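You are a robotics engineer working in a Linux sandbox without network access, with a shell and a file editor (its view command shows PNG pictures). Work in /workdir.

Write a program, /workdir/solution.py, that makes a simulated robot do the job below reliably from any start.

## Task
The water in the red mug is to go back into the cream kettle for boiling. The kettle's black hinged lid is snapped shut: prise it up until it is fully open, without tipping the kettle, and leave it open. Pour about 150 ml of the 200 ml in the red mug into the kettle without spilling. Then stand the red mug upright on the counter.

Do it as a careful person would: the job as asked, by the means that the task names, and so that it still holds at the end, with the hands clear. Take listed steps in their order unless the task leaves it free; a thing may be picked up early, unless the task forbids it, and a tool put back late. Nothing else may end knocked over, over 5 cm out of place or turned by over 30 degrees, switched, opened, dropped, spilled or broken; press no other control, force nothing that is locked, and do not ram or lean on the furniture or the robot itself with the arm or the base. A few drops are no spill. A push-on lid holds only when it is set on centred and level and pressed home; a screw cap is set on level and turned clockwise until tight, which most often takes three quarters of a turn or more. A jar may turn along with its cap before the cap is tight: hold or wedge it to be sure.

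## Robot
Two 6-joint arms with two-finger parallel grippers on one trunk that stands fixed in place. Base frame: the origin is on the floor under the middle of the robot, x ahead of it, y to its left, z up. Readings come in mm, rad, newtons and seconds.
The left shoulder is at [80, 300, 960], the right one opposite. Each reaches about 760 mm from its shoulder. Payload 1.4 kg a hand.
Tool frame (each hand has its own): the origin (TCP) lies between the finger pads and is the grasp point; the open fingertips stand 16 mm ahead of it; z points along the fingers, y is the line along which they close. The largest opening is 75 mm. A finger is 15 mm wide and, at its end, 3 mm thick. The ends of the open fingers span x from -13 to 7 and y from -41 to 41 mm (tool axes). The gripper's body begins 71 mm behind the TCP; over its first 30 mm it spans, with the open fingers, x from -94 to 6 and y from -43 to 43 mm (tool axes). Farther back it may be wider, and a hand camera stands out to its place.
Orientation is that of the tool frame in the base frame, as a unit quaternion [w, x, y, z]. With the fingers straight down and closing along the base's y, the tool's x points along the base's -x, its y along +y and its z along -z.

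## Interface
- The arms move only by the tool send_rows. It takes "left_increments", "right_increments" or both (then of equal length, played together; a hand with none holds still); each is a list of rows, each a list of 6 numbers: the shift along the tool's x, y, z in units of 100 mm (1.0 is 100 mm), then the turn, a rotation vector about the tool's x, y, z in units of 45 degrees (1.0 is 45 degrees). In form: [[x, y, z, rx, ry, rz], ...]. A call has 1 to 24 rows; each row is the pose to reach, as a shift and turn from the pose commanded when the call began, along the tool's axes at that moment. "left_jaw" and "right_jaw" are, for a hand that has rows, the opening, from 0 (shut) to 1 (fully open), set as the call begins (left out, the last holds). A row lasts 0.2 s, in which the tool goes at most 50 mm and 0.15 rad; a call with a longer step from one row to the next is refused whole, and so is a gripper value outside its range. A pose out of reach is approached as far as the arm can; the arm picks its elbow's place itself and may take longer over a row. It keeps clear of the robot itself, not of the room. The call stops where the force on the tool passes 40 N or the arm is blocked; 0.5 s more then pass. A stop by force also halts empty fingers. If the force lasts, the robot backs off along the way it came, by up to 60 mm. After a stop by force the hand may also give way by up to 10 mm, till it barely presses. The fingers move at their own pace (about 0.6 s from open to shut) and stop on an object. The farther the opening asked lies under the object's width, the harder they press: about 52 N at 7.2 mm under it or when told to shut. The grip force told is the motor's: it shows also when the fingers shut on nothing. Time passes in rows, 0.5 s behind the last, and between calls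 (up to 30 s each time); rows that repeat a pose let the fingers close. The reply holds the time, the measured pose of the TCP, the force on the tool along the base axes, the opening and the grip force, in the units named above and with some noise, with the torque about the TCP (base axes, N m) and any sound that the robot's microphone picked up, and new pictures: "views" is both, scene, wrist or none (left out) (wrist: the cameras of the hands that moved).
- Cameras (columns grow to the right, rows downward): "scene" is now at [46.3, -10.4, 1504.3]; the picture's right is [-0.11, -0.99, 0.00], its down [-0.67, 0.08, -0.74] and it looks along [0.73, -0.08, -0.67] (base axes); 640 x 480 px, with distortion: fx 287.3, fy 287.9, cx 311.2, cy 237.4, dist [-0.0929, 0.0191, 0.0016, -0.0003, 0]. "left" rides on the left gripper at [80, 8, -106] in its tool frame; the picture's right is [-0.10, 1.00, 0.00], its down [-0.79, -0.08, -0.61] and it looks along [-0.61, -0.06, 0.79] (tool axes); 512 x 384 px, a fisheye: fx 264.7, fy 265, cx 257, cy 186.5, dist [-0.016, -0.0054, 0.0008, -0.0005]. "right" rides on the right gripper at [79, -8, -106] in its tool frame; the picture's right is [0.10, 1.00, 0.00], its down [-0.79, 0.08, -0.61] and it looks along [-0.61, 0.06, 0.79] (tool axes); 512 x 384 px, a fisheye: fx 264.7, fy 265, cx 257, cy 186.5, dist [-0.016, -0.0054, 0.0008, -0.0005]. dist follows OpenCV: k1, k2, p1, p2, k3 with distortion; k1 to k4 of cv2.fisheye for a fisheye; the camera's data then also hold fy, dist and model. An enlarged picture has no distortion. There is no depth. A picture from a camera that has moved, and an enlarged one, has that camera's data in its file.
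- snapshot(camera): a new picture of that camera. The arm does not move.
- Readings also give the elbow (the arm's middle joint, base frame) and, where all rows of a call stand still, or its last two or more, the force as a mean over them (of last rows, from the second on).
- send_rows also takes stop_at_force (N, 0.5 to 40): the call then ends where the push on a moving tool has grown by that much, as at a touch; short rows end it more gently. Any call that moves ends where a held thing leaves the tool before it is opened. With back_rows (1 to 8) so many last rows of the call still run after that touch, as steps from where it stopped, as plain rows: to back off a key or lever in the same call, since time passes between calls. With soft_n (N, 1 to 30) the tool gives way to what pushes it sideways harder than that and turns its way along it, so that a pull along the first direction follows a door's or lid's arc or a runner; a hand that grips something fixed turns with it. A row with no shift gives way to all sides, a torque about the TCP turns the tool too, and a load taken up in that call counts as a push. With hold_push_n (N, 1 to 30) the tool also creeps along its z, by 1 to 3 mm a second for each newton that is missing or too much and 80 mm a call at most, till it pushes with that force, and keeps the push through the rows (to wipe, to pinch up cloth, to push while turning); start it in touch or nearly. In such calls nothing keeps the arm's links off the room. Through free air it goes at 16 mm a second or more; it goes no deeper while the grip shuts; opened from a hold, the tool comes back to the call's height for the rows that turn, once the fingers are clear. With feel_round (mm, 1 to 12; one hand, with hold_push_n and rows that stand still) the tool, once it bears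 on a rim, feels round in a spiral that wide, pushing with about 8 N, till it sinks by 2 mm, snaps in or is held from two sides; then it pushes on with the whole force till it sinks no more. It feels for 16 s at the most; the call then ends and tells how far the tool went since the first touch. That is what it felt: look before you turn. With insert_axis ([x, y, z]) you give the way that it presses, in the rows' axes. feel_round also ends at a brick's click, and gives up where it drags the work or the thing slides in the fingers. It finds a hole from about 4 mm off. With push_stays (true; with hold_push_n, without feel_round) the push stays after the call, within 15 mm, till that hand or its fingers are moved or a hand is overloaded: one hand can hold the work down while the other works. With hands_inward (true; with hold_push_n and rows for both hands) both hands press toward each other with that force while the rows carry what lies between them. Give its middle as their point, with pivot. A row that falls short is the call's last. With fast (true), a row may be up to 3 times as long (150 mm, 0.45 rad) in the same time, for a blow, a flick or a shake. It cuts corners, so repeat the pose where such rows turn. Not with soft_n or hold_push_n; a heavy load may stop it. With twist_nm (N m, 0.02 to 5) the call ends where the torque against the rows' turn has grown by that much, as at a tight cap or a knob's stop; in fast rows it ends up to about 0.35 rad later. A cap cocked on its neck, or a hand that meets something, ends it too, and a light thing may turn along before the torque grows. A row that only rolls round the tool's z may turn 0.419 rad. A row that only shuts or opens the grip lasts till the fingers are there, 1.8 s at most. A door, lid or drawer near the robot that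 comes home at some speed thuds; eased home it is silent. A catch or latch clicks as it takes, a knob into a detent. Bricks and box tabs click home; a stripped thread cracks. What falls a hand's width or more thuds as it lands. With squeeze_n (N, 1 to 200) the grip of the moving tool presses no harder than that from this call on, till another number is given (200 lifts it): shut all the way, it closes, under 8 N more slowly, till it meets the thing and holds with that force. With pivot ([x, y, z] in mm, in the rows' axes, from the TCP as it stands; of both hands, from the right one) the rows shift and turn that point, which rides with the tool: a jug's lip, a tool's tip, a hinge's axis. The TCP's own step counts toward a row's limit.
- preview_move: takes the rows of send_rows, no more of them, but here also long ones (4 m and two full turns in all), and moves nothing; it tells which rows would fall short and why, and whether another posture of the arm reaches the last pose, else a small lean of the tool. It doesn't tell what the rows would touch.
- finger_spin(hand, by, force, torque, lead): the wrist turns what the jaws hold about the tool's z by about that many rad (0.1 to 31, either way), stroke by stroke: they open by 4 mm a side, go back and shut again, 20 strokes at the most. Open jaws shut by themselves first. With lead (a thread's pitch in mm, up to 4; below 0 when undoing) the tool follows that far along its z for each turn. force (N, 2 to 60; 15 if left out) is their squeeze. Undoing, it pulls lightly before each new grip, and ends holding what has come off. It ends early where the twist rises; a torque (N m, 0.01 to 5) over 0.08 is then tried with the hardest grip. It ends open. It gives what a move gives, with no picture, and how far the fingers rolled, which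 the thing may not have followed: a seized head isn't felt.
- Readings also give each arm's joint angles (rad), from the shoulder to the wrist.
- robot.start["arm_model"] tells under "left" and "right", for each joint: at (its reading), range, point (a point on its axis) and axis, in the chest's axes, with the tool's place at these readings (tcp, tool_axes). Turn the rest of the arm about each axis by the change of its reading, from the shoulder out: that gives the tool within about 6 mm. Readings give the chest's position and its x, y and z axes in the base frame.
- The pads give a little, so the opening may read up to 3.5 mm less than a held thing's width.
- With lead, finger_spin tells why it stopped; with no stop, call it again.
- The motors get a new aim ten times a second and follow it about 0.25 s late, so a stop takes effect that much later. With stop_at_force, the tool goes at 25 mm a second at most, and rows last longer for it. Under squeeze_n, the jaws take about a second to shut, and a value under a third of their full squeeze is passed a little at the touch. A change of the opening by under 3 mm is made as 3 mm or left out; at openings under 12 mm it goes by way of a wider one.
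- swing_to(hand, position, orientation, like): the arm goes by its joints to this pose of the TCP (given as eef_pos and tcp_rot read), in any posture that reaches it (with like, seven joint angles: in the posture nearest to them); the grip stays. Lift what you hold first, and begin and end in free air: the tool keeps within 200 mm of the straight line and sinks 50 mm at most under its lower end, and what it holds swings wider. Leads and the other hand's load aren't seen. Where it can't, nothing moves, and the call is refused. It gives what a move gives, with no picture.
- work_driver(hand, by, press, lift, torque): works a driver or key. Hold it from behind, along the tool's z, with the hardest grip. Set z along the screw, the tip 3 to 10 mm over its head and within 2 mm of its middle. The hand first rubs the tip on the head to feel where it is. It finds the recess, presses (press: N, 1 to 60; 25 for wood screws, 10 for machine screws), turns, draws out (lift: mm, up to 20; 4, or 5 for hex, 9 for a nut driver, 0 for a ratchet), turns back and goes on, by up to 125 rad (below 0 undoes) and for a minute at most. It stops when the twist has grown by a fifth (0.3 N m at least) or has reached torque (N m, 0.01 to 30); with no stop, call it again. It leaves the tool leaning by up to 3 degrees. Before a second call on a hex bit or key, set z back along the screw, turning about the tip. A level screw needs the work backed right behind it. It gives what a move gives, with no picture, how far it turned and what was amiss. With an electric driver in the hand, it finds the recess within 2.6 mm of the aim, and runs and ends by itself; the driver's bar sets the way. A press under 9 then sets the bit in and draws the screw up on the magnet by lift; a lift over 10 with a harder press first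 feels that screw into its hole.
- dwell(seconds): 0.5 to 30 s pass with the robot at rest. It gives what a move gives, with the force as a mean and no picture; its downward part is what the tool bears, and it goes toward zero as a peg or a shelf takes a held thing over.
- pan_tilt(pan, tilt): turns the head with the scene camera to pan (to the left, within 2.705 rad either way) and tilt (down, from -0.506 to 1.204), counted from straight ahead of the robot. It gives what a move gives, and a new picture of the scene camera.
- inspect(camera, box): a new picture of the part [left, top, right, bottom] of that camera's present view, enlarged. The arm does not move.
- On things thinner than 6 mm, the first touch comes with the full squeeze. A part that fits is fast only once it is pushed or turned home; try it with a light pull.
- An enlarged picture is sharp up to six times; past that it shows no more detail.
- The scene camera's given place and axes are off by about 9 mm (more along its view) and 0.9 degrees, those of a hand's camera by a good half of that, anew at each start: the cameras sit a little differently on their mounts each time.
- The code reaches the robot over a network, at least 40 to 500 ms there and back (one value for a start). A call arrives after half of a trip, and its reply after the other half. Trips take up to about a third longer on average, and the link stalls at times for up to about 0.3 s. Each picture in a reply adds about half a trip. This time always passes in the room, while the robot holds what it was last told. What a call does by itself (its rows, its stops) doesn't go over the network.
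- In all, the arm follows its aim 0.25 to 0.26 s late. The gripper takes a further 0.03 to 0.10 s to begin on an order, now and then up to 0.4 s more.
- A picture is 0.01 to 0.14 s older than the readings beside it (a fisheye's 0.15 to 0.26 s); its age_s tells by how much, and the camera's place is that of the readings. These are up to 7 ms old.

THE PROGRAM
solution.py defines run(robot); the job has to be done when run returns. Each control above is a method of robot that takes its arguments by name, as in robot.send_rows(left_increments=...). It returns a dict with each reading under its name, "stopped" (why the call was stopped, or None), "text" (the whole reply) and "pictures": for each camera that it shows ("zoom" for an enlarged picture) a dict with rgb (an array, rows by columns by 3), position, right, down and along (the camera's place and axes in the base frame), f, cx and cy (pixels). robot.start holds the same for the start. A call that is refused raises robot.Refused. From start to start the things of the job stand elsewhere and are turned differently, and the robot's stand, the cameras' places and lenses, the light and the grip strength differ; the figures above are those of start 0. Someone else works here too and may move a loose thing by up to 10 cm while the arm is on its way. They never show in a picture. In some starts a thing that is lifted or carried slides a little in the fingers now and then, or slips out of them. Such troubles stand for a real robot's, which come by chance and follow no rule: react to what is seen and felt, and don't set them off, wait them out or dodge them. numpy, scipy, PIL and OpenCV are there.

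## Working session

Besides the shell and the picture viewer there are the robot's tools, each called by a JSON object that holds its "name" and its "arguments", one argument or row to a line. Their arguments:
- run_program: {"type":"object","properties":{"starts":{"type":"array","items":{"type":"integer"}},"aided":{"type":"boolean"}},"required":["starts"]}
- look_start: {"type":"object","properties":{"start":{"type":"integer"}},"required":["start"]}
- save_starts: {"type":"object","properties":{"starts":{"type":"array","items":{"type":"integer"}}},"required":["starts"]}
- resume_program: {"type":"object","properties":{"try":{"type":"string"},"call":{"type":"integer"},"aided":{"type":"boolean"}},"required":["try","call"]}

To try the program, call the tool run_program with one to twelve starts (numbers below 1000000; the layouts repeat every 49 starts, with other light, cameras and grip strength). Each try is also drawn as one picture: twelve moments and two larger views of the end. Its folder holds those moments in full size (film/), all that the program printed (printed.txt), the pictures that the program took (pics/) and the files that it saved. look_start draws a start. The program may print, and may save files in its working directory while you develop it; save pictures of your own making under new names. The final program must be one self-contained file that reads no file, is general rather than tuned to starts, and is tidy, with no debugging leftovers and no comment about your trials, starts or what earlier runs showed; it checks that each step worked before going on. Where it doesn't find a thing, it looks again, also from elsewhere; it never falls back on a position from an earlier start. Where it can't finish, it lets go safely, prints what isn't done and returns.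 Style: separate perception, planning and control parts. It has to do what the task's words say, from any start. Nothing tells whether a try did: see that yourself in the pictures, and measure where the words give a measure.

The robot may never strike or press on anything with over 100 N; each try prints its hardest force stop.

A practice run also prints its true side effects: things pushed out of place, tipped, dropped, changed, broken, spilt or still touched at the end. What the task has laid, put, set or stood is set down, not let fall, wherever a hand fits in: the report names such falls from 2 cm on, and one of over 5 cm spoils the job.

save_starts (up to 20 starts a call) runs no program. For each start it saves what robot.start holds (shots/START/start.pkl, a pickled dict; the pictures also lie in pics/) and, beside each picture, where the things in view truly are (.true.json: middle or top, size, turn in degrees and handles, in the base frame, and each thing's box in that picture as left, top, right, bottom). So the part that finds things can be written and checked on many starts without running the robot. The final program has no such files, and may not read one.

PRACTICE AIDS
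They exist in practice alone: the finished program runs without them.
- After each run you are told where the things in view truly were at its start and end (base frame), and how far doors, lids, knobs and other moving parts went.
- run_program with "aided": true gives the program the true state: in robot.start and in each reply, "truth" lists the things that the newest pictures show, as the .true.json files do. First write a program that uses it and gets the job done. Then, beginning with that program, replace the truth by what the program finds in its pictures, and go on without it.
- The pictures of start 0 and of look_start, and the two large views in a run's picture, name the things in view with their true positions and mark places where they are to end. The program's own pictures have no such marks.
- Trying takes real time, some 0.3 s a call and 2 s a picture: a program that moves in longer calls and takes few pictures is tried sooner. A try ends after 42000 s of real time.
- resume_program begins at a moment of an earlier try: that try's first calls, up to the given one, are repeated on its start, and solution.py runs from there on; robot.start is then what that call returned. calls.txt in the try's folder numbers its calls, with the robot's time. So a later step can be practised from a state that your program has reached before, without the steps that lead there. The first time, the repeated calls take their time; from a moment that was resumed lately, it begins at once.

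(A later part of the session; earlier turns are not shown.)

```bash
cd /workdir; cat src/h_job.py
```

```text
# ======================================================================================
# The job
# ======================================================================================

HEAD_WAYS = ((0.0, 0.85), (0.35, 0.75), (-0.35, 0.75), (0.0, 0.6))  # pan and tilt
MOST_STEPS, MOST_TROUBLES = 26, 10


class Taken(NamedTuple):
    """The arm that holds the mug, where it took it, its posture there, and how far off that height it may let go."""
    side: str
    place: np.ndarray
    posture: Posture
    slack: float = 15.0


class Job:
    """Clears the hands, looks, picks the next step from what it sees and does it; until all is done."""

    def __init__(self, robot):
        self.arms = {side: Arm(robot, side) for side in SIDE}
        self.postures = {side: arm.posture for side, arm in self.arms.items()}
        self.head = Head(robot, self.arms.values())
        self.setbacks = Trouble, robot.Refused
        self.room = Room()
        self.home = None  # where the kettle is to stand in the end
        self.touched = set()  # the things that a hand has touched since the last survey
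        self.alarms = set()  # the things that the head has seen moved
        self.fill = self.water = None  # the ml in the mug before the pour, and now
        self.spilt = 0.0
        self.tipped_to, self.poured, self.gauged = None, False, False
        self.taken = self.hold = None  # while a hand holds the mug; the hold is the tool's pose in the mug's frame

    @property
    def keep(self):
        """The ml that are to stay in the mug."""
        return max(self.fill - PORTION, 25.0)

    def run(self):
        self.unfold()
        troubles = 0
        for _ in range(MOST_STEPS):
            try:
                self.clear_hands()
                self.survey()
                step = self.next_step()
                if step is None:
                    return
                step()
            except self.setbacks as trouble:
                print(f"Trouble: {trouble}.")
                self.look_round(HEAD_WAYS[:1])
                troubles += 1
                if troubles == MOST_TROUBLES:
                    break
        self.clear_hands()
        raise Trouble("too many tries")

    def next_step(self):
        """What to do next, or None when all is done. Where the arms cannot do it with ease, less ease has to serve."""
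        if self.poured and self.room.lid == Lid.FULLY_OPEN and self.kettle_at_home():
            return None
        steps = (self.plan_step(least) for least in (ENOUGH, ENOUGH / 2, 1.0))
        return required(next(filter(None, steps), None), "what comes next is out of the arms' reach")

    def plan_step(self, least):
        postures, room, is_open = self.postures, self.room, self.room.lid == Lid.FULLY_OPEN
        if is_open and self.poured:
            name, slide = "kettle", plan_kettle_slide(postures, room, self.home, (1.0, 0.7, 0.4), least)
        elif not workable(postures, room, least / 2 if is_open else least):
            name, slide = "kettle", plan_kettle_turn(postures, room, least)
        elif not is_open:
            return partial(self.open_lid, plan_prise(postures, room, least))
        else:
            pourers = pouring_arms(postures, room, min(2 * least, ENOUGH)) or pouring_arms(postures, room, least / 2)
            eases = {side: ease_of_taking(postures[side], room, room.mug[None])[0] for side in pourers}
            side = max(eases, key=eases.get)
            if eases[side] > least + 2:
                return partial(self.pour_mug, self.arms[side])
            name, slide = "mug", plan_mug_slide(postures, room, pourers, least)
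        return slide and partial(self.slide, name, slide)

    def kettle_at_home(self):
        shift = norm(carry(self.room.kettle, 30 * X) - carry(self.home, 30 * X))
        return shift < 28 and gap(self.room.kettle, self.home)[1] < 15 * DEG

    def undone(self):
        """What is still to do, in words."""
        parts = {"opening the lid": self.room.lid < Lid.FULLY_OPEN, "pouring": not self.poured,
                 "standing the mug on the counter": self.room.mug is None,
                 "putting the kettle back": self.home is not None and not self.kettle_at_home()}
        return ", ".join(name for name, open_ in parts.items() if open_) or "the last check"

    def outcome(self):
        """How the finished job stands, in words."""
        amount = self.fill - self.water
        verdict = "Done" if abs(amount - PORTION) < PORTION_TOLERANCE else "Done, but not with the amount asked for"
        source = "the level in the mug" if self.gauged else "the mug's tilt alone"
        return (f"{verdict}: the lid is open, the mug stands, and {amount:.0f} ml were poured, going by {source}."
                + (f" About {self.spilt:.0f} ml were spilt before the pour." if self.spilt else ""))

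    # Looking and getting there

    def unfold(self):
        """Parks both arms from where they start, in front of the counter."""
        for arm in self.arms.values():
            x, y, z = place_of(arm.tool)
            if z < COUNTER + 50:
                arm.move(pose((min(x - 30, 300), y, z + 20), arm.tool[:3, :3]), 40)
            arm.play(np.linspace(arm.aim, parked_joints(arm.side), 30)[1:], 42)

    def clear_hands(self):
        """Stands the mug if it is held, lets go of everything and parks the arms."""
        if self.taken:
            self.stand_mug()
        for arm in self.arms.values():
            if arm.way_out and arm.width < arm.opening - 3:
                arm.relax()
                arm.set_jaws(arm.opening)
            arm.withdraw()
            if norm(arm.aim - parked_joints(arm.side)) > 0.01:
                arm.travel(self.room, parked_joints(arm.side), arm.opening)

    def look_round(self, ways):
        """Notes where the head finds the kettle and the standing mug. Gives both finds, or None for each."""
        kettle = mug = None
        for pan, tilt in ways:
            self.head.turn(pan, tilt)
            kettle, mug = kettle or self.head.find_kettle(), mug or (None if self.taken else self.head.find_mug())
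            if kettle and mug:
                break
        if kettle:
            if self.home is None:
                self.home = kettle[0]
            elif "kettle" not in self.touched and gap(kettle[0], self.room.kettle)[0] > 20:
                # Someone else has moved it, and it is to stay where they put it.
                self.home = kettle[0] @ inverse(self.room.kettle) @ self.home
            self.room = self.room._replace(kettle=kettle[0])
        if mug:
            self.room = self.room._replace(mug=mug[0], back=max(mug[0][0, 3] + 70, self.room.back))
        return kettle, mug

    def survey(self):
        """Takes in how things stand, with the arms out of the way."""
        self.room = self.room._replace(mug=None)
        kettle, mug = self.look_round(HEAD_WAYS)
        self.room, self.touched = self.room._replace(lid=required(kettle, "no upright kettle is in sight")[1]), set()
        water = required(mug, "no upright red mug is in sight")[1]
        if self.fill is None:
            self.fill = self.water = water if water is not None and abs(water - STATED_FILL) < 35 else STATED_FILL
            front = self.head.find_front()
            self.room = self.room._replace(front=front, back=max(front + 230, self.room.back))
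        elif self.tipped_to is None and water is not None and 5 < self.fill - water < 60:
            self.spilt += self.fill - water
            self.fill = self.water = water

    def check_unmoved(self, name):
        """The head gives one alarm for each thing, as an arm in its view may mislead it. The hands look as well."""
        if name not in self.alarms and self.head.sees_moved(self.model(name)):
            self.alarms.add(name)
            raise Trouble(f"the {name} seems to have been moved")

    def model(self, name):
        return Kettle(self.room.lid) if name == "kettle" else Mug()

    def sight(self, arm, name, view=None, spread=2.0):
        """Looks at the standing kettle or mug with a hand's camera, if need be again from farther back."""
        model, expected = self.model(name), getattr(self.room, name)
        found = arm.sight(view or arm.view(), model, expected, spread_of(spread, 0, 0.03, 0))
        if found is None and view is None:
            arm.move(backed_off(arm.target, 30, 10))
            arm.posture.loosen(8, 1.5 * DEG)
            found = arm.sight(arm.view(), model, expected, spread_of(6, 0, 0.05, 0))
        self.room = self.room._replace(**{name: required(found, f"the {name} is not where it was")})
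        return found

    def approach(self, arm, name, tools, opening):
        """Brings a hand by some poses in a thing's frame to the last of them, and looks at the thing from each."""
        thing = getattr(self.room, name)
        arm.travel(self.room, arm.posture.joints(thing @ tools[0])[0])
        self.check_unmoved(name)
        arm.posture.loosen(5, 1 * DEG)
        thing = self.sight(arm, name, spread=4.0)
        arm.set_jaws(opening)
        for count, tool in enumerate(tools[1:], 1):
            arm.way_out = list(inverse(tool) @ np.array(tools[count - 1::-1]))
            for _ in range(3):
                arm.settle(thing @ tool)
                thing = self.sight(arm, name)
                if gap(arm.tool, thing @ tool)[0] < 6:
                    break
        if arm.settle(thing @ tools[-1]) > 8:
            raise Trouble(f"the {arm.side} hand does not get to the {name}")
        return thing

    def take(self, arm, name, grasp):
        tools = grasp.tools()
        thing = self.approach(arm, name, tools, grasp.opening)
        arm.way_out = list(inverse(grasp.hold) @ np.array(tools[::-1]))
        arm.move(thing @ grasp.hold, 6)
        if arm.settle(thing @ grasp.hold, tries=2) > 8:
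            raise Trouble(f"something keeps the {arm.side} hand from the {name}")
        arm.grip(*grasp.widths)
        self.touched.add(name)

    def slide(self, name, plan):
        """Takes the kettle or the mug and slides it over the counter."""
        arm = self.arms[plan.side]
        self.take(arm, name, plan.grasp)
        thing = getattr(self.room, name)
        way = np.array([between(thing, plan.goal, share) for share in np.linspace(0, 1, 13)[1:]])
        tools = way @ inverse(thing) @ arm.tool
        arm.follow(tools, 12)
        arm.settle(tools[-1], 4, 2)
        self.room = self.room._replace(**{name: plan.goal})

    # The lid

    def open_lid(self, plan):
        """Puts the blade in at the spout, levers the lid out of its catch, and pushes it up until it falls back."""
        arm = self.arms[plan.side]
        kettle = self.approach(arm, "kettle", plan.coming(), 0)
        self.touched.add("kettle")
        arm.way_out = [pose(-80 * Z)]
        levering = [plan.levering(slope) for slope in np.linspace(plan.steep, 8 * DEG, 9)]
        arm.follow(kettle @ np.array([plan.dipping(18), levering[0]]), 5)
        arm.follow(kettle @ np.array(levering[1:]), 8)
        arm.follow(kettle @ np.array([plan.lifting(lid * DEG) for lid in (8, 15)]), 5)
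        if not lid_rises(arm.view(), kettle) or self.head.sees_moved(Kettle()):
            arm.follow(kettle @ np.array(levering[::-1] + [plan.dipping(-10)]), 8)
            raise Trouble("the lid stays shut")
        self.room = self.room._replace(lid=Lid.FULLY_OPEN)
        arm.follow(kettle @ np.array([plan.lifting(lid * DEG) for lid in (30, 45, 60, 70, 78, 86)]), 10)
        arm.set_jaws(0)

    # The mug

    def pour_mug(self, arm):
        """Takes the mug by its handle, and pours until the water in it is seen to be low enough."""
        self.take_mug(arm)
        if self.tipped_to is None:
            self.pour(arm, tilt_leaving(self.keep))
        for _ in range(3):
            self.gauge_water(arm)
            if self.water < self.keep + PORTION_TOLERANCE:
                self.poured = True
                return
            self.pour(arm, self.tipped_to + tilt_leaving(self.keep) - tilt_leaving(self.water))

    def take_mug(self, arm):
        self.take(arm, "mug", BY_HANDLE)
        place = self.sight(arm, "mug", arm.view())
        self.taken, self.hold = Taken(arm.side, place, deepcopy(arm.posture)), inverse(place) @ arm.tool
        self.room, arm.load_middle = self.room._replace(mug=None), carry(inverse(self.hold), Mug.CENTRE)
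        arm.lift(Mug.weight_with(self.water), 65)
        arm.posture.loosen(8, 2 * DEG)
        self.check_hold(arm, arm.view())

    def check_hold(self, arm, view):
        """Sees how the mug lies in the hand now, and that this is still good to pour with."""
        self.hold = required(arm.holding(view, self.hold), "the mug is not seen in the hand")
        shift, turn = gap(self.hold, HANDLE_HOLD)
        if shift > 18 or turn > 25 * DEG:
            raise Trouble("the mug has slid in the fingers")

    def carry_mug(self, arm, goal, hold):
        arm.follow(route_upright(arm.posture, self.room, hold, arm.target @ inverse(hold), goal) @ hold, 22)

    def pouring_tools(self, plan, tilts):
        return self.room.kettle @ np.array([plan.mug(tilt) for tilt in tilts]) @ self.hold

    def pour(self, arm, last):
        """Tilts the mug over the kettle until the water nearly runs, looking at both; tips it; and rights it."""
        self.check_unmoved("kettle")
        plan = plan_pour(arm.posture, self.room, self.hold, ENOUGH) or plan_pour(arm.posture, self.room, self.hold, 1)
        required(plan, "the mug cannot be poured as it lies in the hand")
        self.carry_mug(arm, self.room.kettle @ plan.mug(0.0), self.hold)
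        self.check_unmoved("kettle")
        arm.posture.loosen(8, 2 * DEG)
        tilt = 0.0
        try:
            for stop in (0.0, 25 * DEG, min(38 * DEG, tilt_leaving(self.water) - 8 * DEG)):
                if stop > tilt:
                    way, tilt = np.linspace(tilt, stop, 5)[1:], stop
                    arm.follow(self.pouring_tools(plan, way), 15)
                if not self.look_past_mug(arm) and stop > 0:  # Beside the upright mug it may lie outside the picture.
                    raise Trouble("the kettle is not seen under the mug")
                left = arm.settle(self.pouring_tools(plan, [stop])[0], 3)
            if left > 8:
                raise Trouble("the mug does not get over the kettle's mouth")
            self.tip(arm, plan, tilt, last)
        finally:
            arm.follow(self.pouring_tools(plan, np.linspace(tilt, 0, 6)), 18)

    def look_past_mug(self, arm):
        """Checks how the mug lies in the hand, and tells whether the kettle is found past it."""
        view = arm.view()
        self.check_hold(arm, view)
        with suppress(Trouble):
            self.sight(arm, "kettle", view.past(Mug(), arm.tool @ inverse(self.hold)))
            return True
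        return False

    def tip(self, arm, plan, first, last):
        """Tips the mug to a last tilt, lets the water run and tips it back; briskly, as a trickle clings to it."""
        tilts = first + (last - first) * np.array([0.11, 0.25, 0.42, 0.58, 0.72, 0.83, 0.92, 0.97] + [1] * 5)
        aims, margins = arm.posture.joints(self.pouring_tools(plan, tilts))
        if margins.min() < 1:
            raise Trouble("the arm cannot tip the mug far enough")
        waters = np.minimum(self.water, volume_at(np.r_[first, tilts[:-1]]))
        self.tipped_to, self.water = last, waters[-1]
        arm.send(aims, weights=Mug.weight_with(waters))
        arm.send(np.r_[aims[-3:], aims[[5, 3, 2, 1, 0, 0, 0]]])

    def gauge_water(self, arm):
        """Shows the held mug to the head; and once more at another place, unless the level is the one wanted."""
        levels = []
        for mug in plan_showings(arm.posture, self.room, self.hold, self.head.wide.eye):
            self.carry_mug(arm, mug, self.hold)
            self.note_hold(arm)
            level = self.head.read_water(arm.tool @ inverse(self.hold))
            if level is not None:
                levels.append(level)
                if abs(level - self.keep) < PORTION_TOLERANCE:
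                    break
        self.gauged = bool(levels)
        self.water = min(levels, key=lambda level: abs(level - self.keep), default=self.water)

    def note_hold(self, arm):
        """Tells whether the mug is seen in the hand, and notes how it lies there."""
        hold = arm.holding(arm.view(), self.hold)
        if hold is not None:
            self.hold = hold
        return hold is not None

    def stand_mug(self):
        """Stands the mug near where it was taken, with the posture that the arm had there."""
        side, place, posture, slack = self.taken
        arm = self.arms[side]
        if arm.width > 6:
            arm.posture.state, arm.posture.spread = posture.state, posture.spread.copy()
            arm.weight, place = Mug.weight_with(self.water), plan_standing(arm.posture, self.room, place, self.home)
            self.carry_mug(arm, pose(55 * Z) @ place, standing_hold(self.hold))
            slack += 0 if self.note_hold(arm) else 30
            tool = place @ standing_hold(self.hold)
            early = place[2, 3] - lowest(tool @ inverse(self.hold))  # A mug that hangs askew lands on its edge.
            if abs(arm.set_down(pose(early * Z) @ tool)) > slack:
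                self.taken = self.taken._replace(slack=slack + 10)
                raise Trouble("the mug does not come to rest on the counter")
        arm.weight, self.taken, self.hold = 0.0, None, None
        self.room = self.room._replace(mug=place)


def required(found, trouble):
    if found is None:
        raise Trouble(trouble)
    return found


def run(robot):
    job = Job(robot)
    try:
        job.run()
        print(job.outcome())
    except job.setbacks as trouble:
        print(f"Giving up: {trouble}. Not done: {job.undone()}.")
```

```bash
cd /workdir; cat src/e_plan.py
```

```text
# ======================================================================================
# Planning
# ======================================================================================

ENOUGH, PLENTY = 6.0, 14.0  # ease: degrees from a joint's limit, or mm from an obstacle


def grid(*values):
    """Every combination of some values, as one array for each."""
    return [column.ravel() for column in np.meshgrid(*values, indexing="ij")]


def parked_joints(side):
    """An arm out to its side, where it hides nothing from the head."""
    return np.array([0.9 * SIDE[side], -0.1, 1.75, 1.3, 0, 0])


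def finger_balls(opening):
    """Balls (x, y, z, radius) that fill the fingers, in the tool frame."""
    one = np.array([(0, 2, 12, 5), (-20, 4, -8, 6), (0, 7, -25, 7), (-38, 7, -24, 7),
                    (-4, 12, -45, 12), (-56, 12, -46, 12)])
    one = one + (0, opening / 2, 0, 0)
    return np.r_[one, one * (1, -1, 1, 1)]


def body_balls(opening):
    """Balls that fill the gripper's body, its motor and its camera."""
    reach = max(45.0, opening / 2 + 31) - 15
    plate = [(x, y, -78, 19) for x in (-10, -44, -79) for y in (-reach, 0, reach)]
    rest = [(-44, 0, -115, 32), (-44, 0, -145, 32), (-80, 0, -108, 17),
            (5, 0, -122, 13), (30, 0, -121, 14), (55, 0, -120, 16), (88, 0, -118, 24)]
    return np.array(plate + rest, float)


def hand_balls(opening):
    return np.r_[body_balls(opening), finger_balls(opening)]


def mug_balls(mug):
    """Balls that fill a mug at a pose."""
    middles = [26 * heading(angle) + z * Z for angle in np.arange(0, 360, 40) * DEG for z in (12, 48, 84)]
    return np.insert(carry(mug, middles), 3, 15, axis=1)


def arm_balls(side, q):
    """Middles and radii of balls that fill the arm's links."""
    shoulder, elbow, knuckle, wrist = np.moveaxis(forward(side, q)[1], -2, 0)
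    back = unit(np.cross(wrist - knuckle, heading(q[..., 0] + np.pi / 2)))
    middles = [wrist, wrist + 55 * back, knuckle, knuckle + 45 * back]
    middles += [elbow + share * (knuckle - elbow) for share in (0, 0.2, 0.4, 0.6, 0.8)]
    middles += [shoulder + share * (elbow - shoulder) for share in (0.45, 0.7)]
    return np.stack(middles, -2), np.array([38, 44, 44, 38, 58, 52, 45, 42, 42, 48, 50], float)


class Room(NamedTuple):
    """What an arm has to keep clear of. The counter begins at `front`; beyond `back` it holds other crockery."""
    kettle: np.ndarray = None
    lid: float = 0.0
    mug: np.ndarray = None
    front: float = 300.0
    back: float = 500.0

    def distance(self, points, side):
        other = "right" if side == "left" else "left"
        parked, joints = forward(other, parked_joints(other))
        parts = [box_distance(points, (self.front - 40, -900, 0), (1200, 900, COUNTER)),
                 box_distance(points, (self.back, -900, 0), (1200, 900, COUNTER + 100)),
                 box_distance(points, (600, -900, 0), (1200, -400, 1220)),  # the appliances
                 box_distance(points, (-200, -70, 0), (50, 70, 1700)),  # the mast of the head
                 polyline_distance(points, np.r_[joints[:3], [place_of(parked)]]) - 80,
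                 900 - points[..., 0]]
        if self.kettle is not None:
            parts.append(Kettle(self.lid).distance(carry(inverse(self.kettle), points)))
        if self.mug is not None:
            parts.append(Mug().distance(carry(inverse(self.mug), points)))
        return np.minimum.reduce(parts)

    def clearance(self, side, q, tools, balls):
        middles, radii = arm_balls(side, q)
        points = np.concatenate([carry(tools, balls[:, :3]), middles], -2)
        return (self.distance(points, side) - np.r_[balls[:, 3], radii]).min(-1)


def ease(posture, stages):
    """How easily an arm takes the poses of some stages, for each of many candidates.

    A stage is the tool's poses, the room then, the balls that fill the hand, and the clearance to keep in hand.
    """
    solved = [posture.joints(tools) for tools, *_ in stages]
    least = np.minimum(np.min([margin for _, margin in solved], axis=0), PLENTY)
    for (before, _), (after, _) in zip(solved, solved[1:]):
        least[np.abs(after - before).max(-1) > 80 * DEG] = -np.inf
    for (q, _), (tools, room, balls, keep) in zip(solved, stages):
        left = least > 0
        if left.any():
            least[left] = np.minimum(least[left], room.clearance(posture.side, q[left], tools[left], balls) - keep)
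    return least


def find_route(start, end, spread, judge):
    """A short way between two points in any coordinates, along which judge(points) stays large."""
    random, shares = np.random.default_rng(0), np.linspace(0, 1, 9)[1:, None]
    wanted = min(5, judge(np.array([start, end])).min() - 3)
    for width in (1, 2, 3, 3):
        best = np.linspace(start, end, 4)
        for scale in (width, width, 1.0, 0.6, 0.6, 0.3):
            corners = np.repeat(best[None], 50, axis=0)
            both, each = random.normal(size=(49, 1, len(start))), random.normal(size=(49, 2, len(start)))
            corners[1:, 1:3] += scale * spread * (both + 0.7 * each)
            ways = (corners[:, :-1, None] + shares * np.diff(corners, axis=1)[:, :, None]).reshape(50, -1, len(start))
            ways = np.concatenate([corners[:, :1], ways], axis=1)
            margins = judge(ways)
            tolls = 1 + (np.maximum(60 - margins, 0) / 15) ** 2 + 5 * np.maximum(10 - margins, 0)
            chosen = np.argmin((norm(np.diff(ways, axis=1) / spread) * (tolls[:, 1:] + tolls[:, :-1])).sum(1))
            best = corners[chosen]
        if judge(resample(best, 0.2 * spread.min())).min() > wanted:
            return best
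    raise Trouble("no free way for the arm")


def route_empty(posture, room, start, end, opening):
    """Joint angles close together on a free way for an empty hand."""
    def judge(q):
        limits = np.minimum(q - COMMAND_LOW, COMMAND_HIGH - q).min(-1) / DEG
        return np.minimum(room.clearance(posture.side, q, posture.tool(q), hand_balls(opening)), 30 + 6 * limits)

    return resample(find_route(start, end, np.array([0.2, 0.25, 0.25, 0.35, 0.35, 0.35]), judge), 0.03)[1:]


def route_upright(posture, room, hold, start, end):
    """Poses close together on a free way for the upright mug, which the tool holds at the pose `hold` in it."""
    balls = np.r_[hand_balls(14), mug_balls(inverse(hold))]

    def judge(way):
        tools = upright(way[..., :3], way[..., 3] / 200) @ hold
        q, margin = posture.joints(tools)
        return np.minimum(room.clearance(posture.side, q, tools, balls), 4 * margin)

    ends = [np.r_[place_of(mug), 200 * (np.pi + wrap(yaw_of(mug) - np.pi))] for mug in (start, end)]
    way = resample(find_route(*ends, np.array([50.0, 50, 50, 50]), judge), 10)[1:]
    return upright(way[:, :3], way[:, 3] / 200)


class Prise(NamedTuple):
    """The shut fingers as a blade that goes in at the spout and levers the lid up. Poses are in the kettle's frame.

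    The blade lies on one `face`, is turned in its plane by `skew`, and goes in at the slope `steep`.
    """
    side: str
    skew: float
    face: int
    steep: float

    def askew(self):
        """How far the blade, whose one edge slants, points off the kettle's middle plane."""
        return self.skew + 20 * DEG * self.face

    def blade(self, x, z, slope, length=0.0):
        """The blade that slopes down over the point (x, z), reaches `length` beyond it and lies evenly in the spout."""
        skew, face, slope, askew = (np.asarray(v)[..., None] for v in (self.skew, self.face, slope, self.askew()))
        up, ahead = np.sin(slope) * X + np.cos(slope) * Z, np.cos(slope) * X - np.sin(slope) * Z
        tip = x * X + z * Z + length * ahead + 22 * askew * Y
        return tool_pose(tip, np.cos(skew) * ahead + np.sin(skew) * Y, face * up) @ pose((1, 0, -18))

    def coming(self):
        """The poses on the way to the spout."""
        return [self.blade(-66, 208, 48 * DEG) @ pose(-85 * Z), self.blade(-56, 200, self.steep, -30),
                self.dipping(-10)]

    def dipping(self, depth):
        return self.blade(-53, Kettle.HEIGHT - depth, self.steep)

    def levering(self, slope):
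        return pose(np.multiply.outer(-slope / DEG / 10, Z)) @ self.blade(-54, 201, slope, 26)

    def lifting(self, lid):
        x, _, z = carry(Lid(lid).pose, (-22, 0, 187))
        return self.blade(x - 25, z + 3, 8 * DEG, 26)


def plan_prise(postures, room, least):
    """The best way to prise the lid, or None. A steep and straight blade gets farthest under the lid."""
    options = []
    for side, posture in postures.items():
        askew, face, steep = grid(np.arange(-30, 31, 5) * DEG, (1, -1), np.array([50, 55, 60, 66]) * DEG)
        ways, balls = Prise(side, askew - 20 * DEG * face, face, steep), body_balls(0)
        stages = [(tools, 0) for tools in ways.coming() + [ways.levering(steep)]]
        stages += [(ways.levering(8 * DEG), 5 * DEG), (ways.lifting(45 * DEG), 50 * DEG),
                   (ways.lifting(Lid.FULLY_OPEN), Lid.FULLY_OPEN)]
        eases = ease(posture, [(room.kettle @ tools, room._replace(lid=lid), balls, 0) for tools, lid in stages])
        bites = (0.5 * steep - 0.2 * np.abs(askew)) / DEG - 12.5
        worth = 0.7 * np.minimum(eases, 10) + bites
        options += [(worth[k], Prise(side, ways.skew[k], face[k], steep[k]))
                    for k in np.flatnonzero(np.minimum(eases, bites) > least)]
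    return best_of(options)


def best_of(options):
    """Of pairs of a worth and a plan, the plan of most worth; None if there is none."""
    return max(options, key=lambda option: option[0])[1] if options else None


def volume_at(tilt):
    """The ml that stay in the mug at a tilt, with the water standing a millimetre over the lip."""
    across, tilt = np.linspace(-Mug.BORE, Mug.BORE, 281), np.asarray(tilt)[..., None]
    depths = np.maximum(Mug.HEIGHT - Mug.FLOOR + 1 / np.cos(tilt) - np.tan(tilt) * (Mug.BORE - across), 0)
    return depths @ (2 * np.sqrt(Mug.BORE ** 2 - across ** 2)) * (across[1] - across[0]) / 1000


def tilt_leaving(volume):
    tilts = np.arange(0, 89, 0.25) * DEG
    return np.interp(-volume, -volume_at(tilts), tilts)


def pinch(place, toward, pitch):
    """The tool at a place, with its fingers pointing to a bearing and pitched down, and closing level."""
    pitch = np.asarray(pitch)[..., None]
    return tool_pose(place, np.cos(pitch) * heading(toward) - np.sin(pitch) * Z, heading(toward + np.pi / 2))


def backed_off(tool, back, up):
    return pose(up * Z) @ tool @ pose(-back * Z)


class Grasp(NamedTuple):
    """The tool's pose in a thing's frame, the way there (mm back and up), the opening, and a good grip's widths."""
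    hold: np.ndarray
    way: tuple
    opening: float
    widths: tuple

    def tools(self):
        return [backed_off(self.hold, back, up) for back, up in self.way]


HANDLE_HOLD = pinch((59, 0, 49), np.pi, 33 * DEG)
BY_HANDLE = Grasp(HANDLE_HOLD, ((90, 25), (45, 5), (10, 0)), 48, (9, 18))
by_rim = partial(Grasp, way=((50, 45), (20, 23)), opening=26, widths=(1.5, 14))
by_kettle_handle = partial(Grasp, way=((80, 0), (40, 0)), opening=50, widths=(15, 30))


class Pour(NamedTuple):
    """The mug tilts toward the bearing `toward` in the kettle's frame, with its handle at `handle` from that way.

    Its lip keeps `shy` from the middle of the mouth, away from the lid, and `lift` over the lowest way.
    """
    toward: float
    handle: float
    shy: float
    lift: float

    def mug(self, tilt):
        """The mug's pose in the kettle's frame. The lip goes well in, since a thin stream runs back under the mug."""
        ahead = np.interp(tilt / DEG, [0, 25, 38, 50], [-130, -60, -12, 4])
        height = np.interp(tilt / DEG, [0, 25, 38, 50, 60, 75], [56, 72, 84, 70, 53, 32]) + self.lift
        lip = (np.multiply.outer(Kettle.HEIGHT + height, Z) - np.multiply.outer(self.shy, X)
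               + ahead * heading(self.toward))
        return upright(lip, self.toward) @ pose(axes=rotation(tilt * Y)) @ upright((-38, 0, -Mug.HEIGHT), self.handle)


def hanging(posture, tools, hold):
    """How far the tool with the full mug lies from its command. At about 80 mm the arm counts as blocked."""
    q = posture.joints(tools)[0]
    commands = q - sag(posture.side, q, Mug.weight_with(STATED_FILL), carry(inverse(hold), Mug.CENTRE))
    return gap(forward(posture.side, commands)[0], tools)[0]


def plan_pour(posture, room, hold, least):
    """The best way for an arm to pour into the open kettle, or None."""
    handles = np.array([60, 75, 90, 105, 120]) * DEG
    ways = Pour(*grid(np.arange(0, 360, 10) * DEG, np.r_[handles, -handles], (10.0, 16, 22), (0.0, 12, 24)))
    room, balls = room._replace(lid=Lid.FULLY_OPEN, mug=None), np.r_[hand_balls(14), mug_balls(inverse(hold))]
    tools = np.array([room.kettle @ ways.mug(tilt * DEG) @ hold for tilt in (0, 25, 38, 50, 60, 74)])
    eases = ease(posture, [(stage, room, balls, 3) for stage in tools])
    if eases.max() <= least:
        return None
    hangs = np.full(len(eases), np.inf)
    hangs[eases > least] = hanging(posture, tools[:3, eases > least], hold).max(0)
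    worth = eases - 0.6 * np.maximum(hangs - 55, 0) - ways.lift / 5 - ways.shy / 3 - 6 * np.abs(np.cos(ways.handle))
    return best_of([(worth[k], Pour(*(column[k] for column in ways))) for k in np.flatnonzero(hangs < 84 - 3 * least)])


def ease_of_taking(posture, room, mugs):
    """How easily an arm takes mugs at some poses by the handle and lifts them."""
    tools, room, balls = mugs @ HANDLE_HOLD, room._replace(mug=None), hand_balls(BY_HANDLE.opening)
    return ease(posture, [(mugs @ BY_HANDLE.tools()[0], room, balls, 16), (tools, room, balls, 0),
                          (pose(70 * Z) @ tools, room, balls, 16)])


def plan_showings(posture, room, hold, eye):
    """Up to two poses of the held mug at which the head sees deep into it past the hand."""
    x, y, z, turn = grid((320, 360, 400, 440), (-200, -120, -40, 40, 120), (975, 1030), np.arange(45, 316, 15) * DEG)
    places = np.c_[x, y, z]
    mugs = upright(places, bearing(places - eye) + turn)
    eases = ease(posture, [(mugs @ hold, room, np.r_[hand_balls(14), mug_balls(inverse(hold))], 20)])
    depth = 2 * Mug.BORE * (eye[2] - z - Mug.HEIGHT) / norm((places - eye)[:, :2])
    worth = eases + np.minimum(depth, 95) - 0.02 * norm(places - place_of(room.kettle))
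    return mugs[best_apart(np.where((eases > ENOUGH) & (np.cos(turn) > -0.6), worth, -np.inf), places, 70, 2)]


def plan_standing(posture, room, taken, home):
    """Where to stand the mug: near where it was taken, but neither at the counter's edge nor far back."""
    x, y, _ = place_of(taken)
    inward = np.clip(x, room.front + 85, room.front + 260) - x
    share, aside, turn = grid((1, 0.7, 0.35), np.arange(-60, 61, 30), np.arange(-30, 31, 15) * DEG)
    mugs = upright(np.c_[x + share * inward, y + aside, np.full(len(turn), COUNTER)], yaw_of(taken) + turn)
    apart = np.min([Kettle(room.lid).distance(carry(inverse(kettle), place_of(mugs) + 50 * Z))
                    for kettle in (room.kettle, home)], axis=0)
    good = (ease_of_taking(posture, room, mugs) > ENOUGH) & (apart > 90)
    costs = (1 - share) * abs(inward) + 0.1 * np.abs(aside) + 0.1 * np.abs(turn) / DEG
    return best_of([(-abs(inward), taken)] + [(-costs[k], mugs[k]) for k in np.flatnonzero(good)])


def standing_hold(hold):
    """The tool's pose in a standing mug's frame that lies nearest to a hold and keeps the camera off the counter."""
    for _ in range(30):
        if carry(hold, body_balls(0)[-1, :3])[2] > 30:
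            break
        hold = hold @ pose(axes=rotation(DEG * Y))
    return hold


def lowest(mug):
    """The height of the lowest point of a mug's foot."""
    return mug[2, 3] - Mug.FOOT_R * np.sin(tilt_of(mug))


class Slide(NamedTuple):
    """An arm takes a thing and slides it over the counter to the pose `goal`."""
    side: str
    grasp: Grasp
    goal: np.ndarray


def between(start, goal, share):
    """The upright pose a share of the way from one to another."""
    return upright(place_of(start) + share * (place_of(goal) - place_of(start)),
                   yaw_of(start) + share * wrap(yaw_of(goal) - yaw_of(start)))


def rim_hold(around, toward, pitch):
    """The tool in the mug's frame with its wall between the fingertips, which stay over the water."""
    depth, ahead = (np.interp(pitch / DEG, [33, 45, 60, 75], values)[:, None]
                    for values in ([18, 22, 24, 24], [10, 6, -2, -10]))
    corner = (Mug.RADIUS + Mug.BORE) / 2 * heading(around) + ahead * heading(toward) + (Mug.HEIGHT - depth) * Z
    return pinch(corner, toward, pitch) @ pose((-7, 0, -16))


def mug_goals(postures, room, pourers, least):
    """Poses for the mug that bring its handle into, or nearer to, the reach of an arm that can pour; and costs."""
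    x, y, _ = place_of(room.mug)
    inner = np.clip(max(room.front + 80, 500) - x, -130, 30)
    steps = np.unique(np.round(np.array(grid((0, inner / 2, inner), (-160, -80, -40, 0, 40, 80, 160))).T, -1), axis=0)
    step, turn = grid(range(len(steps)), np.arange(-180, 180, 10) * DEG)
    goals = upright(np.insert((x, y) + steps[step], 2, COUNTER, axis=1), yaw_of(room.mug) + turn)
    apart = Kettle(room.lid).distance(carry(inverse(room.kettle), place_of(goals) + 50 * Z))
    good = np.max([ease_of_taking(postures[side], room, goals) for side in pourers], axis=0) >= least + 8
    good &= np.roll(good.reshape(-1, 36), 1, 1).ravel() & np.roll(good.reshape(-1, 36), -1, 1).ravel() & (apart > 100)
    if not good.any():
        return goals[:0], np.zeros(0)
    rest = (np.abs(wrap(turn[:, None] - turn[good])) / DEG + norm(steps[step][:, None] - steps[step][good])).min(1)
    costs = 25 * (rest > 0) + 0.3 * rest + 0.05 * np.abs(turn) / DEG + 0.05 * norm(steps[step]) + 0.01 * steps[step, 0]
    chosen = (rest < rest[(turn == 0) & ~steps[step].any(1)].min()) & (np.abs(turn) < 135 * DEG) & (apart > 90) | good
    return goals[chosen], costs[chosen]


def plan_mug_slide(postures, room, pourers, least):
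    """The best slide of the mug, by its rim or its handle, toward an arm that can pour; or None."""
    goals, costs = mug_goals(postures, room, pourers, least)
    if not len(goals):
        return None
    mugs = [between(room.mug, goals, share) for share in (0, 0.33, 0.67, 1)]
    around, way, pitch = grid(np.arange(30, 331, 15) * DEG, (1, -1), np.array([33, 45, 60, 75]) * DEG)
    rims = by_rim(rim_hold(around, around + way * np.pi / 2, pitch))
    (far, near), bare, balls, options = rims.tools(), room._replace(mug=None), body_balls(rims.opening), []
    for side, posture in postures.items():
        eases = np.min([ease_of_taking(posture, room, mug) for mug in mugs], axis=0)
        options += [(eases[k] - costs[k] + 8, Slide(side, BY_HANDLE, goals[k])) for k in np.flatnonzero(eases > least)]
        first = ease(posture, [(room.mug @ tools, room, balls, keep)
                               for tools, keep in ((far, 16), (near, 0), (rims.hold, 0))])
        hold, goal = grid(np.flatnonzero(first > least), np.arange(len(goals)))
        if len(hold):
            tools = [mug[goal] @ rims.hold[hold] for mug in mugs] + [goals[goal] @ far[hold]]
            eases = np.minimum(first[hold], ease(posture, [(t, bare, balls, 12) for t in tools]))
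            worth = eases - costs[goal] + 10 * np.minimum(pitch[hold], 50 * DEG)
            options += [(worth[k], Slide(side, by_rim(rims.hold[hold[k]]), goals[goal[k]]))
                        for k in np.flatnonzero(eases > least)]
    return best_of(options)


def plan_kettle_slide(postures, room, goal, shares, least):
    """A slide of the kettle by its handle to a pose, or a share of the way there; None if there is none."""
    aside, pitch = grid(np.arange(-90, 91, 15) * DEG, np.array([15, 30, 45]) * DEG)
    grasps = by_kettle_handle(pinch((124, 0, 120), np.pi + aside, pitch) @ pose(3 * Z))
    holds, far, balls = grasps.hold, grasps.tools()[0], hand_balls(grasps.opening)
    for share in shares:
        kettles, options = [between(room.kettle, goal, part) for part in np.linspace(0, share, 5)], []
        gaps = [Kettle(0.0).distance(carry(inverse(kettle), mug_balls(room.mug)[:, :3])).min() for kettle in kettles]
        if min(gaps) < min(45, gaps[0] - 3):
            continue
        way = [(kettles[0], far)] + [(kettle, holds) for kettle in kettles] + [(kettles[-1], far)]
        for side, posture in postures.items():
            eases = ease(posture, [(kettle @ tools, room._replace(kettle=kettle), balls, 0) for kettle, tools in way])
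            worth = eases - 3 * np.abs(aside) - 5 * np.abs(pitch - 25 * DEG)
            options += [(worth[k], Slide(side, by_kettle_handle(holds[k]), kettles[-1]))
                        for k in np.flatnonzero(eases > least)]
        if options:
            return best_of(options)
    return None


def pouring_arms(postures, room, least):
    """The arms that can pour into the kettle where it stands, with some ease left for a mug that is held askew."""
    least = np.clip(least, ENOUGH / 2, ENOUGH + 2)
    return [side for side, posture in postures.items() if plan_pour(posture, room, HANDLE_HOLD, least)]


def workable(postures, room, least):
    """Whether the lid, unless it is open, can be prised and the mug be poured where the kettle stands."""
    opens = room.lid == Lid.FULLY_OPEN or plan_prise(postures, room, least)
    return bool(opens and pouring_arms(postures, room, least))


def plan_kettle_turn(postures, room, least):
    """A slide toward the nearest pose at which the kettle is workable, even if it falls short a little; or None."""
    most = max(place_of(room.kettle)[0] - room.front - Kettle.FOOT_RADIUS - 10, 0)
    inward = np.unique(np.minimum((0, 25, 55, 85), most))
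    for aside, spare, shares in (([0], 4, [1.0]), ([0], 1, [1.0]), ([-60, 60], 1, [1.0]), ([0], 1, [0.7, 0.4])):
        turns, pulls, asides = grid(np.arange(-130, 131, 10) * DEG, inward, aside)
        for k in np.argsort(np.abs(turns) / DEG + 0.7 * pulls):
            shift, turn = asides[k] * Y - pulls[k] * X, turns[k]
            places = [upright(place_of(room.kettle) + share * shift, yaw_of(room.kettle) + turn - np.sign(turn) * short)
                      for share, short in ((1, 0), (0.7, 8 * DEG))]
            slide = plan_kettle_slide(postures, room._replace(lid=Lid.FULLY_OPEN), places[0], shares, least)
            if slide and all(workable(postures, room._replace(kettle=kettle), least + spare) for kettle in places):
                return slide
    return None
```

```bash
cd /workdir; cat src/b_models.py; cat dev/mk.sh dev/j0.py dev/j1.py dev/b6.py dev/b8.py
```

```text
# ======================================================================================
# Models: the arm, the gripper and the things of the job
# ======================================================================================

COUNTER = 900.0
STATED_FILL, PORTION, PORTION_TOLERANCE = 200.0, 150.0, 15.0  # ml
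SIDE = {"left": 1.0, "right": -1.0}
UPPER_ARM, FOREARM, FOREARM_SET, WRIST_LINK = 264.0, 245.0, 60.0, 74.0
TCP_FROM_WRIST = np.array([44.0, 0.0, 166.3])
# Joints, with the same signs for both arms: yaw, shoulder, elbow, wrist pitch, wrist side, roll.
JOINT_LOW = np.array([-2.5, -1.536, 0.035, -1.536, -1.536, -2.059])
JOINT_HIGH = np.array([2.5, 2.059, 3.054, 1.536, 1.536, 2.059])
FULL_OPENING = 75.0
PADS = np.array([-8.0, 0.0, -18.0])  # the point of the tool frame about which a pinched handle swings
COMMAND_LOW, COMMAND_HIGH = np.maximum(JOINT_LOW + 0.01, [-9, -9, 22 * DEG, -9, -9, -9]), JOINT_HIGH - 0.01
STIFFNESS = np.array([80.0, 80.0, 80.0, 10.0, 10.0, 10.0]) * 1000  # N mm / rad


def arm_root(side):
    return np.array([60.0, 300.0 * SIDE[side], 960.0])


def forward(side, q):
    """The tool's pose and the places of shoulder, elbow, wrist pitch joint and wrist."""
    q = np.asarray(q, float)
    out, across = heading(q[..., 0]), heading(q[..., 0] + np.pi / 2)

    def pitched(angle):
        return np.sin(angle)[..., None] * out + np.cos(angle)[..., None] * Z

    fore, link = q[..., 1] + q[..., 2], q[..., 1] + q[..., 2] + q[..., 3]
    shoulder = arm_root(side) + 20 * out
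    elbow = shoulder + UPPER_ARM * pitched(q[..., 1])
    knuckle = elbow + FOREARM * pitched(fore) + FOREARM_SET * pitched(fore - np.pi / 2)
    wrist = knuckle + WRIST_LINK * pitched(link)
    x = pitched(link + np.pi / 2)
    z = np.cos(q[..., 4:5]) * pitched(link) + np.sin(q[..., 4:5]) * across
    y = np.cross(z, x)
    c, s = np.cos(q[..., 5:6]), np.sin(q[..., 5:6])
    axes = np.stack([c * x + s * y, c * y - s * x, z], -1)
    return pose(wrist + axes @ TCP_FROM_WRIST, axes), np.stack([shoulder, elbow, knuckle, wrist], -2)


def solve_joints(side, tool, least_bend=0.0):
    """The joint angles for tool poses, and how much reach the arm has to spare there."""
    axes = tool[..., :3, :3]
    wrist = place_of(tool) - axes @ TCP_FROM_WRIST - arm_root(side)
    yaw = bearing(wrist)
    out, across, z = heading(yaw), heading(yaw + np.pi / 2), axes[..., 2]
    sideways = np.arcsin(np.clip((z * across).sum(-1), -1, 1))
    link = wrap(np.arctan2((z * out).sum(-1), z[..., 2]) - np.pi / 2) + np.pi / 2
    far = norm(wrist[..., :2]) - 20 - WRIST_LINK * np.sin(link)
    high = wrist[..., 2] - WRIST_LINK * np.cos(link)
    fore, span = np.hypot(FOREARM, FOREARM_SET), np.hypot(far, high)
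    bend = np.arccos(np.clip((span ** 2 - UPPER_ARM ** 2 - fore ** 2) / (2 * UPPER_ARM * fore), -1, np.cos(least_bend)))
    shoulder = np.arctan2(far, high) - np.arctan2(fore * np.sin(bend), UPPER_ARM + fore * np.cos(bend))
    elbow = bend + np.arctan2(FOREARM_SET, FOREARM)
    x = np.cos(link)[..., None] * out - np.sin(link)[..., None] * Z
    roll = np.arctan2((axes[..., 0] * np.cross(z, x)).sum(-1), (axes[..., 0] * x).sum(-1))
    q = np.stack([yaw, shoulder, elbow, link - shoulder - elbow, sideways, roll], -1)
    return q, UPPER_ARM + fore - span


def sag(side, q, weight, middle):
    """How far the soft joints give way under a weight at a point of the tool frame."""
    nudged = forward(side, q[..., None, :] + 1e-4 * np.r_[np.zeros((1, 6)), np.eye(6)])[0]
    heights = carry(nudged, middle)[..., 2]
    return np.asarray(weight)[..., None] * (heights[..., :1] - heights[..., 1:]) / 1e-4 / STIFFNESS


def gripper_distance(points, opening):
    """Rough distance from points in the tool frame to the fingers and the gripper's body."""
    x, y, z = points[..., 0], np.abs(points[..., 1]) - opening / 2, points[..., 2]
    thickness = np.interp(z, [-63, -40, -10, 16], [30, 24, 9, 3])
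    finger = corner_distance(np.maximum(x - 7, (z - 24 - x) * 0.72), np.maximum(-y, y - thickness),
                             np.maximum(z - 16, -75 - z))
    reach = max(45.0, opening / 2 + 31)
    body = box_distance(points, (-96, -reach, -100), (8, reach, -60))
    return np.minimum(finger, body)


class Outline:
    """Collects the edges of a model as an eye sees them: points, and normals toward the bright side."""

    def __init__(self, eye):
        self.eye, self.parts = eye, []

    def add(self, points, normals, kind):
        self.parts.append((points, normals, np.full(len(points), kind)))

    def curve(self, points, toward, kind, radius=0.0):
        normals = unit(np.cross(np.gradient(points, axis=0), points - self.eye))
        normals *= np.sign((normals * toward).sum(-1))[:, None]
        self.add(points + radius * normals, normals, kind)

    def tube(self, line, radius, kind, wide=None):
        """Both flanks of a tube; with `wide`, of a strap that has that radius along y."""
        normals = unit(np.cross(np.gradient(line, axis=0), line - self.eye))
        radii = np.array([radius, wide or radius, radius])
        offset = normals * radii ** 2 / norm(normals * radii)[:, None]
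        self.add(line + offset, normals, kind)
        self.add(line - offset, -normals, kind)

    def flanks(self, heights, radii, kind, sign=1):
        """The two sides of a cone round the z axis."""
        slope = (radii[-1] - radii[0]) / (heights[-1] - heights[0])
        at_eye = radii[0] + slope * (self.eye[2] - heights[0])
        if abs(at_eye) < 0.98 * norm(self.eye[:2]):
            spread = np.arccos(at_eye / norm(self.eye[:2]))
            for out in heading(bearing(self.eye) + np.array([spread, -spread])):
                points = np.outer(radii, out) + np.outer(heights, Z)
                self.add(points, sign * np.tile(unit(out - slope * Z), (len(points), 1)), kind)

    def spheroid(self, middle, radius, half_height, count, kind):
        radii = np.array([radius, radius, half_height])
        eye = (self.eye - middle) / radii
        axis, share = unit(eye), 1 / norm(eye)
        first = unit(np.cross(axis, Z + 1e-3 * X))
        around = heading(np.linspace(0, 2 * np.pi, count, endpoint=False))
        outward = around[:, :1] * first + around[:, 1:2] * np.cross(axis, first)
        on_ball = share * axis + np.sqrt(1 - share ** 2) * outward
        self.add(middle + on_ball * radii, unit(on_ball / radii), kind)

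    def hull(self, cloud, kind):
        """The silhouette of a convex solid that is given by points on its surface."""
        middle = cloud.mean(0)
        local = (cloud - self.eye) @ tool_pose(middle, middle - self.eye, np.cross(middle - self.eye, Z + 0.01))[:3, :3]
        corners = cloud[cv2.convexHull(np.float32(1000 * local[:, :2] / local[:, 2:]), returnPoints=False)[:, 0]]
        points = resample(np.r_[corners, corners[:1]], 6)
        self.curve(points, points - middle, kind)

    def keep(self, test):
        """Keeps of the part added last the points that pass a test."""
        chosen = test(self.parts[-1][0])
        self.parts[-1] = tuple(column[chosen] for column in self.parts[-1])

    def ring(self, radius, height, angles, kind, toward, tube=0.0):
        out = heading(angles)
        self.curve(radius * out + height * Z, toward[0] * out + toward[1] * Z, kind, tube)

    def arc_facing_eye(self, half, count, turned=0.0):
        return bearing(self.eye) + turned + np.linspace(-half, half, count)

    def result(self):
        return [np.concatenate(column) for column in zip(*self.parts)]


def hidden(eye, points, distance, depth, skin):
    """Which points a solid hides, within `depth` in front of them."""
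    steps = np.arange(3.0, depth, 4.0)
    rays = points[:, None] + unit(eye - points)[:, None] * steps[:, None]
    return distance(rays).min(-1) < skin


def strip_y(line, step):
    """A polyline of (x, z) in a thing's plane of symmetry, as evenly spaced points."""
    return np.insert(resample(line, step), 1, 0, axis=1)
#!/bin/bash
# mk.sh script [RUN CALL]
cd /workdir
cat src/[a-h]_*.py dev/x_dbg.py > solution.py
if [ -n "$2" ]; then python3 dev/mkres.py $2 $3 >> solution.py; fi
for f in ${1//,/ }; do cat dev/$f >> solution.py; done
python3 -m py_compile solution.py && echo built


_wrap(Job,'survey',lambda s,r: f'K{_p(s.room.kettle)} lid {s.room.lid/DEG:.0f} M{_p(s.room.mug)} water {s.water:.0f}')
_wrap(Job,'slide',lambda s,r,n,p: f'{p.side} goal {_p(p.goal)} open {p.grasp.opening} pitch {np.arcsin(-p.grasp.hold[2,2])/DEG:.0f} left {delta(s.arms[p.side].tool,s.arms[p.side].target)}')
_wrap(Job,'open_lid',lambda s,r,p: f'{p.side} askew {p.askew()/DEG:.0f} face {p.face} steep {p.steep/DEG:.0f}')
_wrap(Job,'take',lambda s,r,a,*x: f'{a.side} width {a.width}')
_wrap(Job,'pour_mug'); _wrap(Job,'stand_mug'); _wrap(Job,'gauge_water',lambda s,r,a: f'{s.water:.1f} {s.gauged}'); _wrap(Head,'read_water',lambda s,r,m: r); _wrap(Arm,'set_down',lambda s,r,t: f'{r:.1f} {delta(s.tool,t)}')
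_wrap(Job,'tip',lambda s,r,a,p,t0,t1: f'{a.side} {np.array(p)/[DEG,DEG,1,1]} {t0/DEG:.1f}->{t1/DEG:.1f}')
_wrap(Head,'sees_moved',lambda s,r,*a: r)
_h=Arm.holding
def holding(a,v,hold):
    h=_h(a,v,hold)
    if h is None: trace('   hold None w',a.width)
    else: trace('   hold',delta(h,HANDLE_HOLD),'w',a.width,'tilt',round(tilt_of(a.tool@inverse(h))/DEG,1),'lag',delta(a.tool,a.target),'true',TRUTH.get('mug',{}).get('tilt'))
    return h
Arm.holding=holding
_fh=find_held
def find_held(view,mug,pads):
    r=_fh(view,mug,pads); trace('   held',round(r.score,2)); _keep('held',view,guess=mug,found=r.pose,model='Mug',score=r.score,pads=pads); return r
def _lid_angle(view,kettle,spread,angles):
    f=[fit(view,Kettle(a),kettle,spread) for a in angles]; sup=np.array([x.support() for x in f]); i=sup.argmax()
    trace('   lid_angle',angles[i]/DEG,sup.round(),round(f[i].score,2),_truth()); _keep('lid',view,guess=kettle,found=f[i].pose,model='Kettle',lid=angles[i],score=f[i].score); return angles[i]
_lr=lid_rises
def lid_rises(view,kettle):
    _lid_angle(view,kettle,spread_of(8,0.06,0.08),np.array([0,7,12,18,24])*DEG); return _lr(view,kettle)
_fs=find_standing
def find_standing(view,model,place):
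    r=_fs(view,model,place); trace('   standing',type(model).__name__,round(getattr(model,'lid',0),1),round(r.score,2),round(r.support())); _keep('standing',view,guess=upright(place,0.),found=r.pose,model=type(model).__name__,lid=getattr(model,'lid',0),score=r.score); return r
_s2=Arm.send
def send2(s,aims,opening=None,weights=None,**k):
    if weights is not None and len(weights)>8:
        r=_s2(s,aims,opening,weights,views='wrist',**k); _keep('flow',View(r['pictures'][s.side])); J=JOB[0]
        trace('   flow est tilt',round(tilt_of(s.tool@inverse(J.hold))/DEG,1),'lag',delta(s.tool,s.target),_truth()); return r
    return _s2(s,aims,opening,weights,**k)
Arm.send=send2
_print=print
def print(*a): _print(*a); trace('PRINT',*a)
run=guarded(run)
from lib import *
S=pickle.load(open(sys.argv[1]+'/log.pkl','rb'))['sent']
lo,hi=int(sys.argv[2]),int(sys.argv[3])
for s in S:
    if s['load'][0]>3 and lo<=s['call']<=hi:
        c,m=forward(s['side'],s['cmd'])[0],forward(s['side'],s['q'])[0]; d,a=gap(c,m)
        print(s['call'],round(s['clock']),'gap',round(d),round(a/DEG,1),'cmd-q',((s['cmd']-s['q'])/DEG).round(1),'aim-q',((s['aim']-s['q'])/DEG).round(1),'q',(s['q']/DEG).round(),'w',round(s['load'][0],1))
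from lib import *
rows=[]
for r in sorted(glob.glob('/workdir/runs/0[3-9]*_start*')):
    n=os.path.basename(r)
    if n[:3]<'034' or not os.path.exists(r+'/log.pkl'): continue
    try: L=pickle.load(open(r+'/log.pkl','rb'))
    except Exception as e: continue
    S=L['sent']; best=[]
    for l in L['looks']:
        if l.get('tag')!='held' or 'mug' not in l['truth']: continue
        s=[s for s in S if s['clock']==l['clock']]
        t=l['truth']['mug']
        if not s or t['tilt']>6 or s[0]['load'][0]<4: continue
        s=s[0]; p=Posture(s['side']); tool=p.tool(s['q'],s['state'])
        est=carry(l['found'],(19,0,47.5)); true=place_of(tool)+np.array(t['centre'])-est
        c,m=forward(s['side'],s['cmd'])[0],forward(s['side'],s['q'])[0]
        best.append((round(norm(true-place_of(c))),round(gap(c,m)[0]),round(gap(c,tool)[0]),s['call'],(true-place_of(m)).round().tolist()))
    if best: rows.append((max(best),n))
    if n.startswith(('048','049')): print(n,best)
rows.sort(reverse=True)
for x in rows[:14]: print(x)
print([x[0][0] for x in rows])
```

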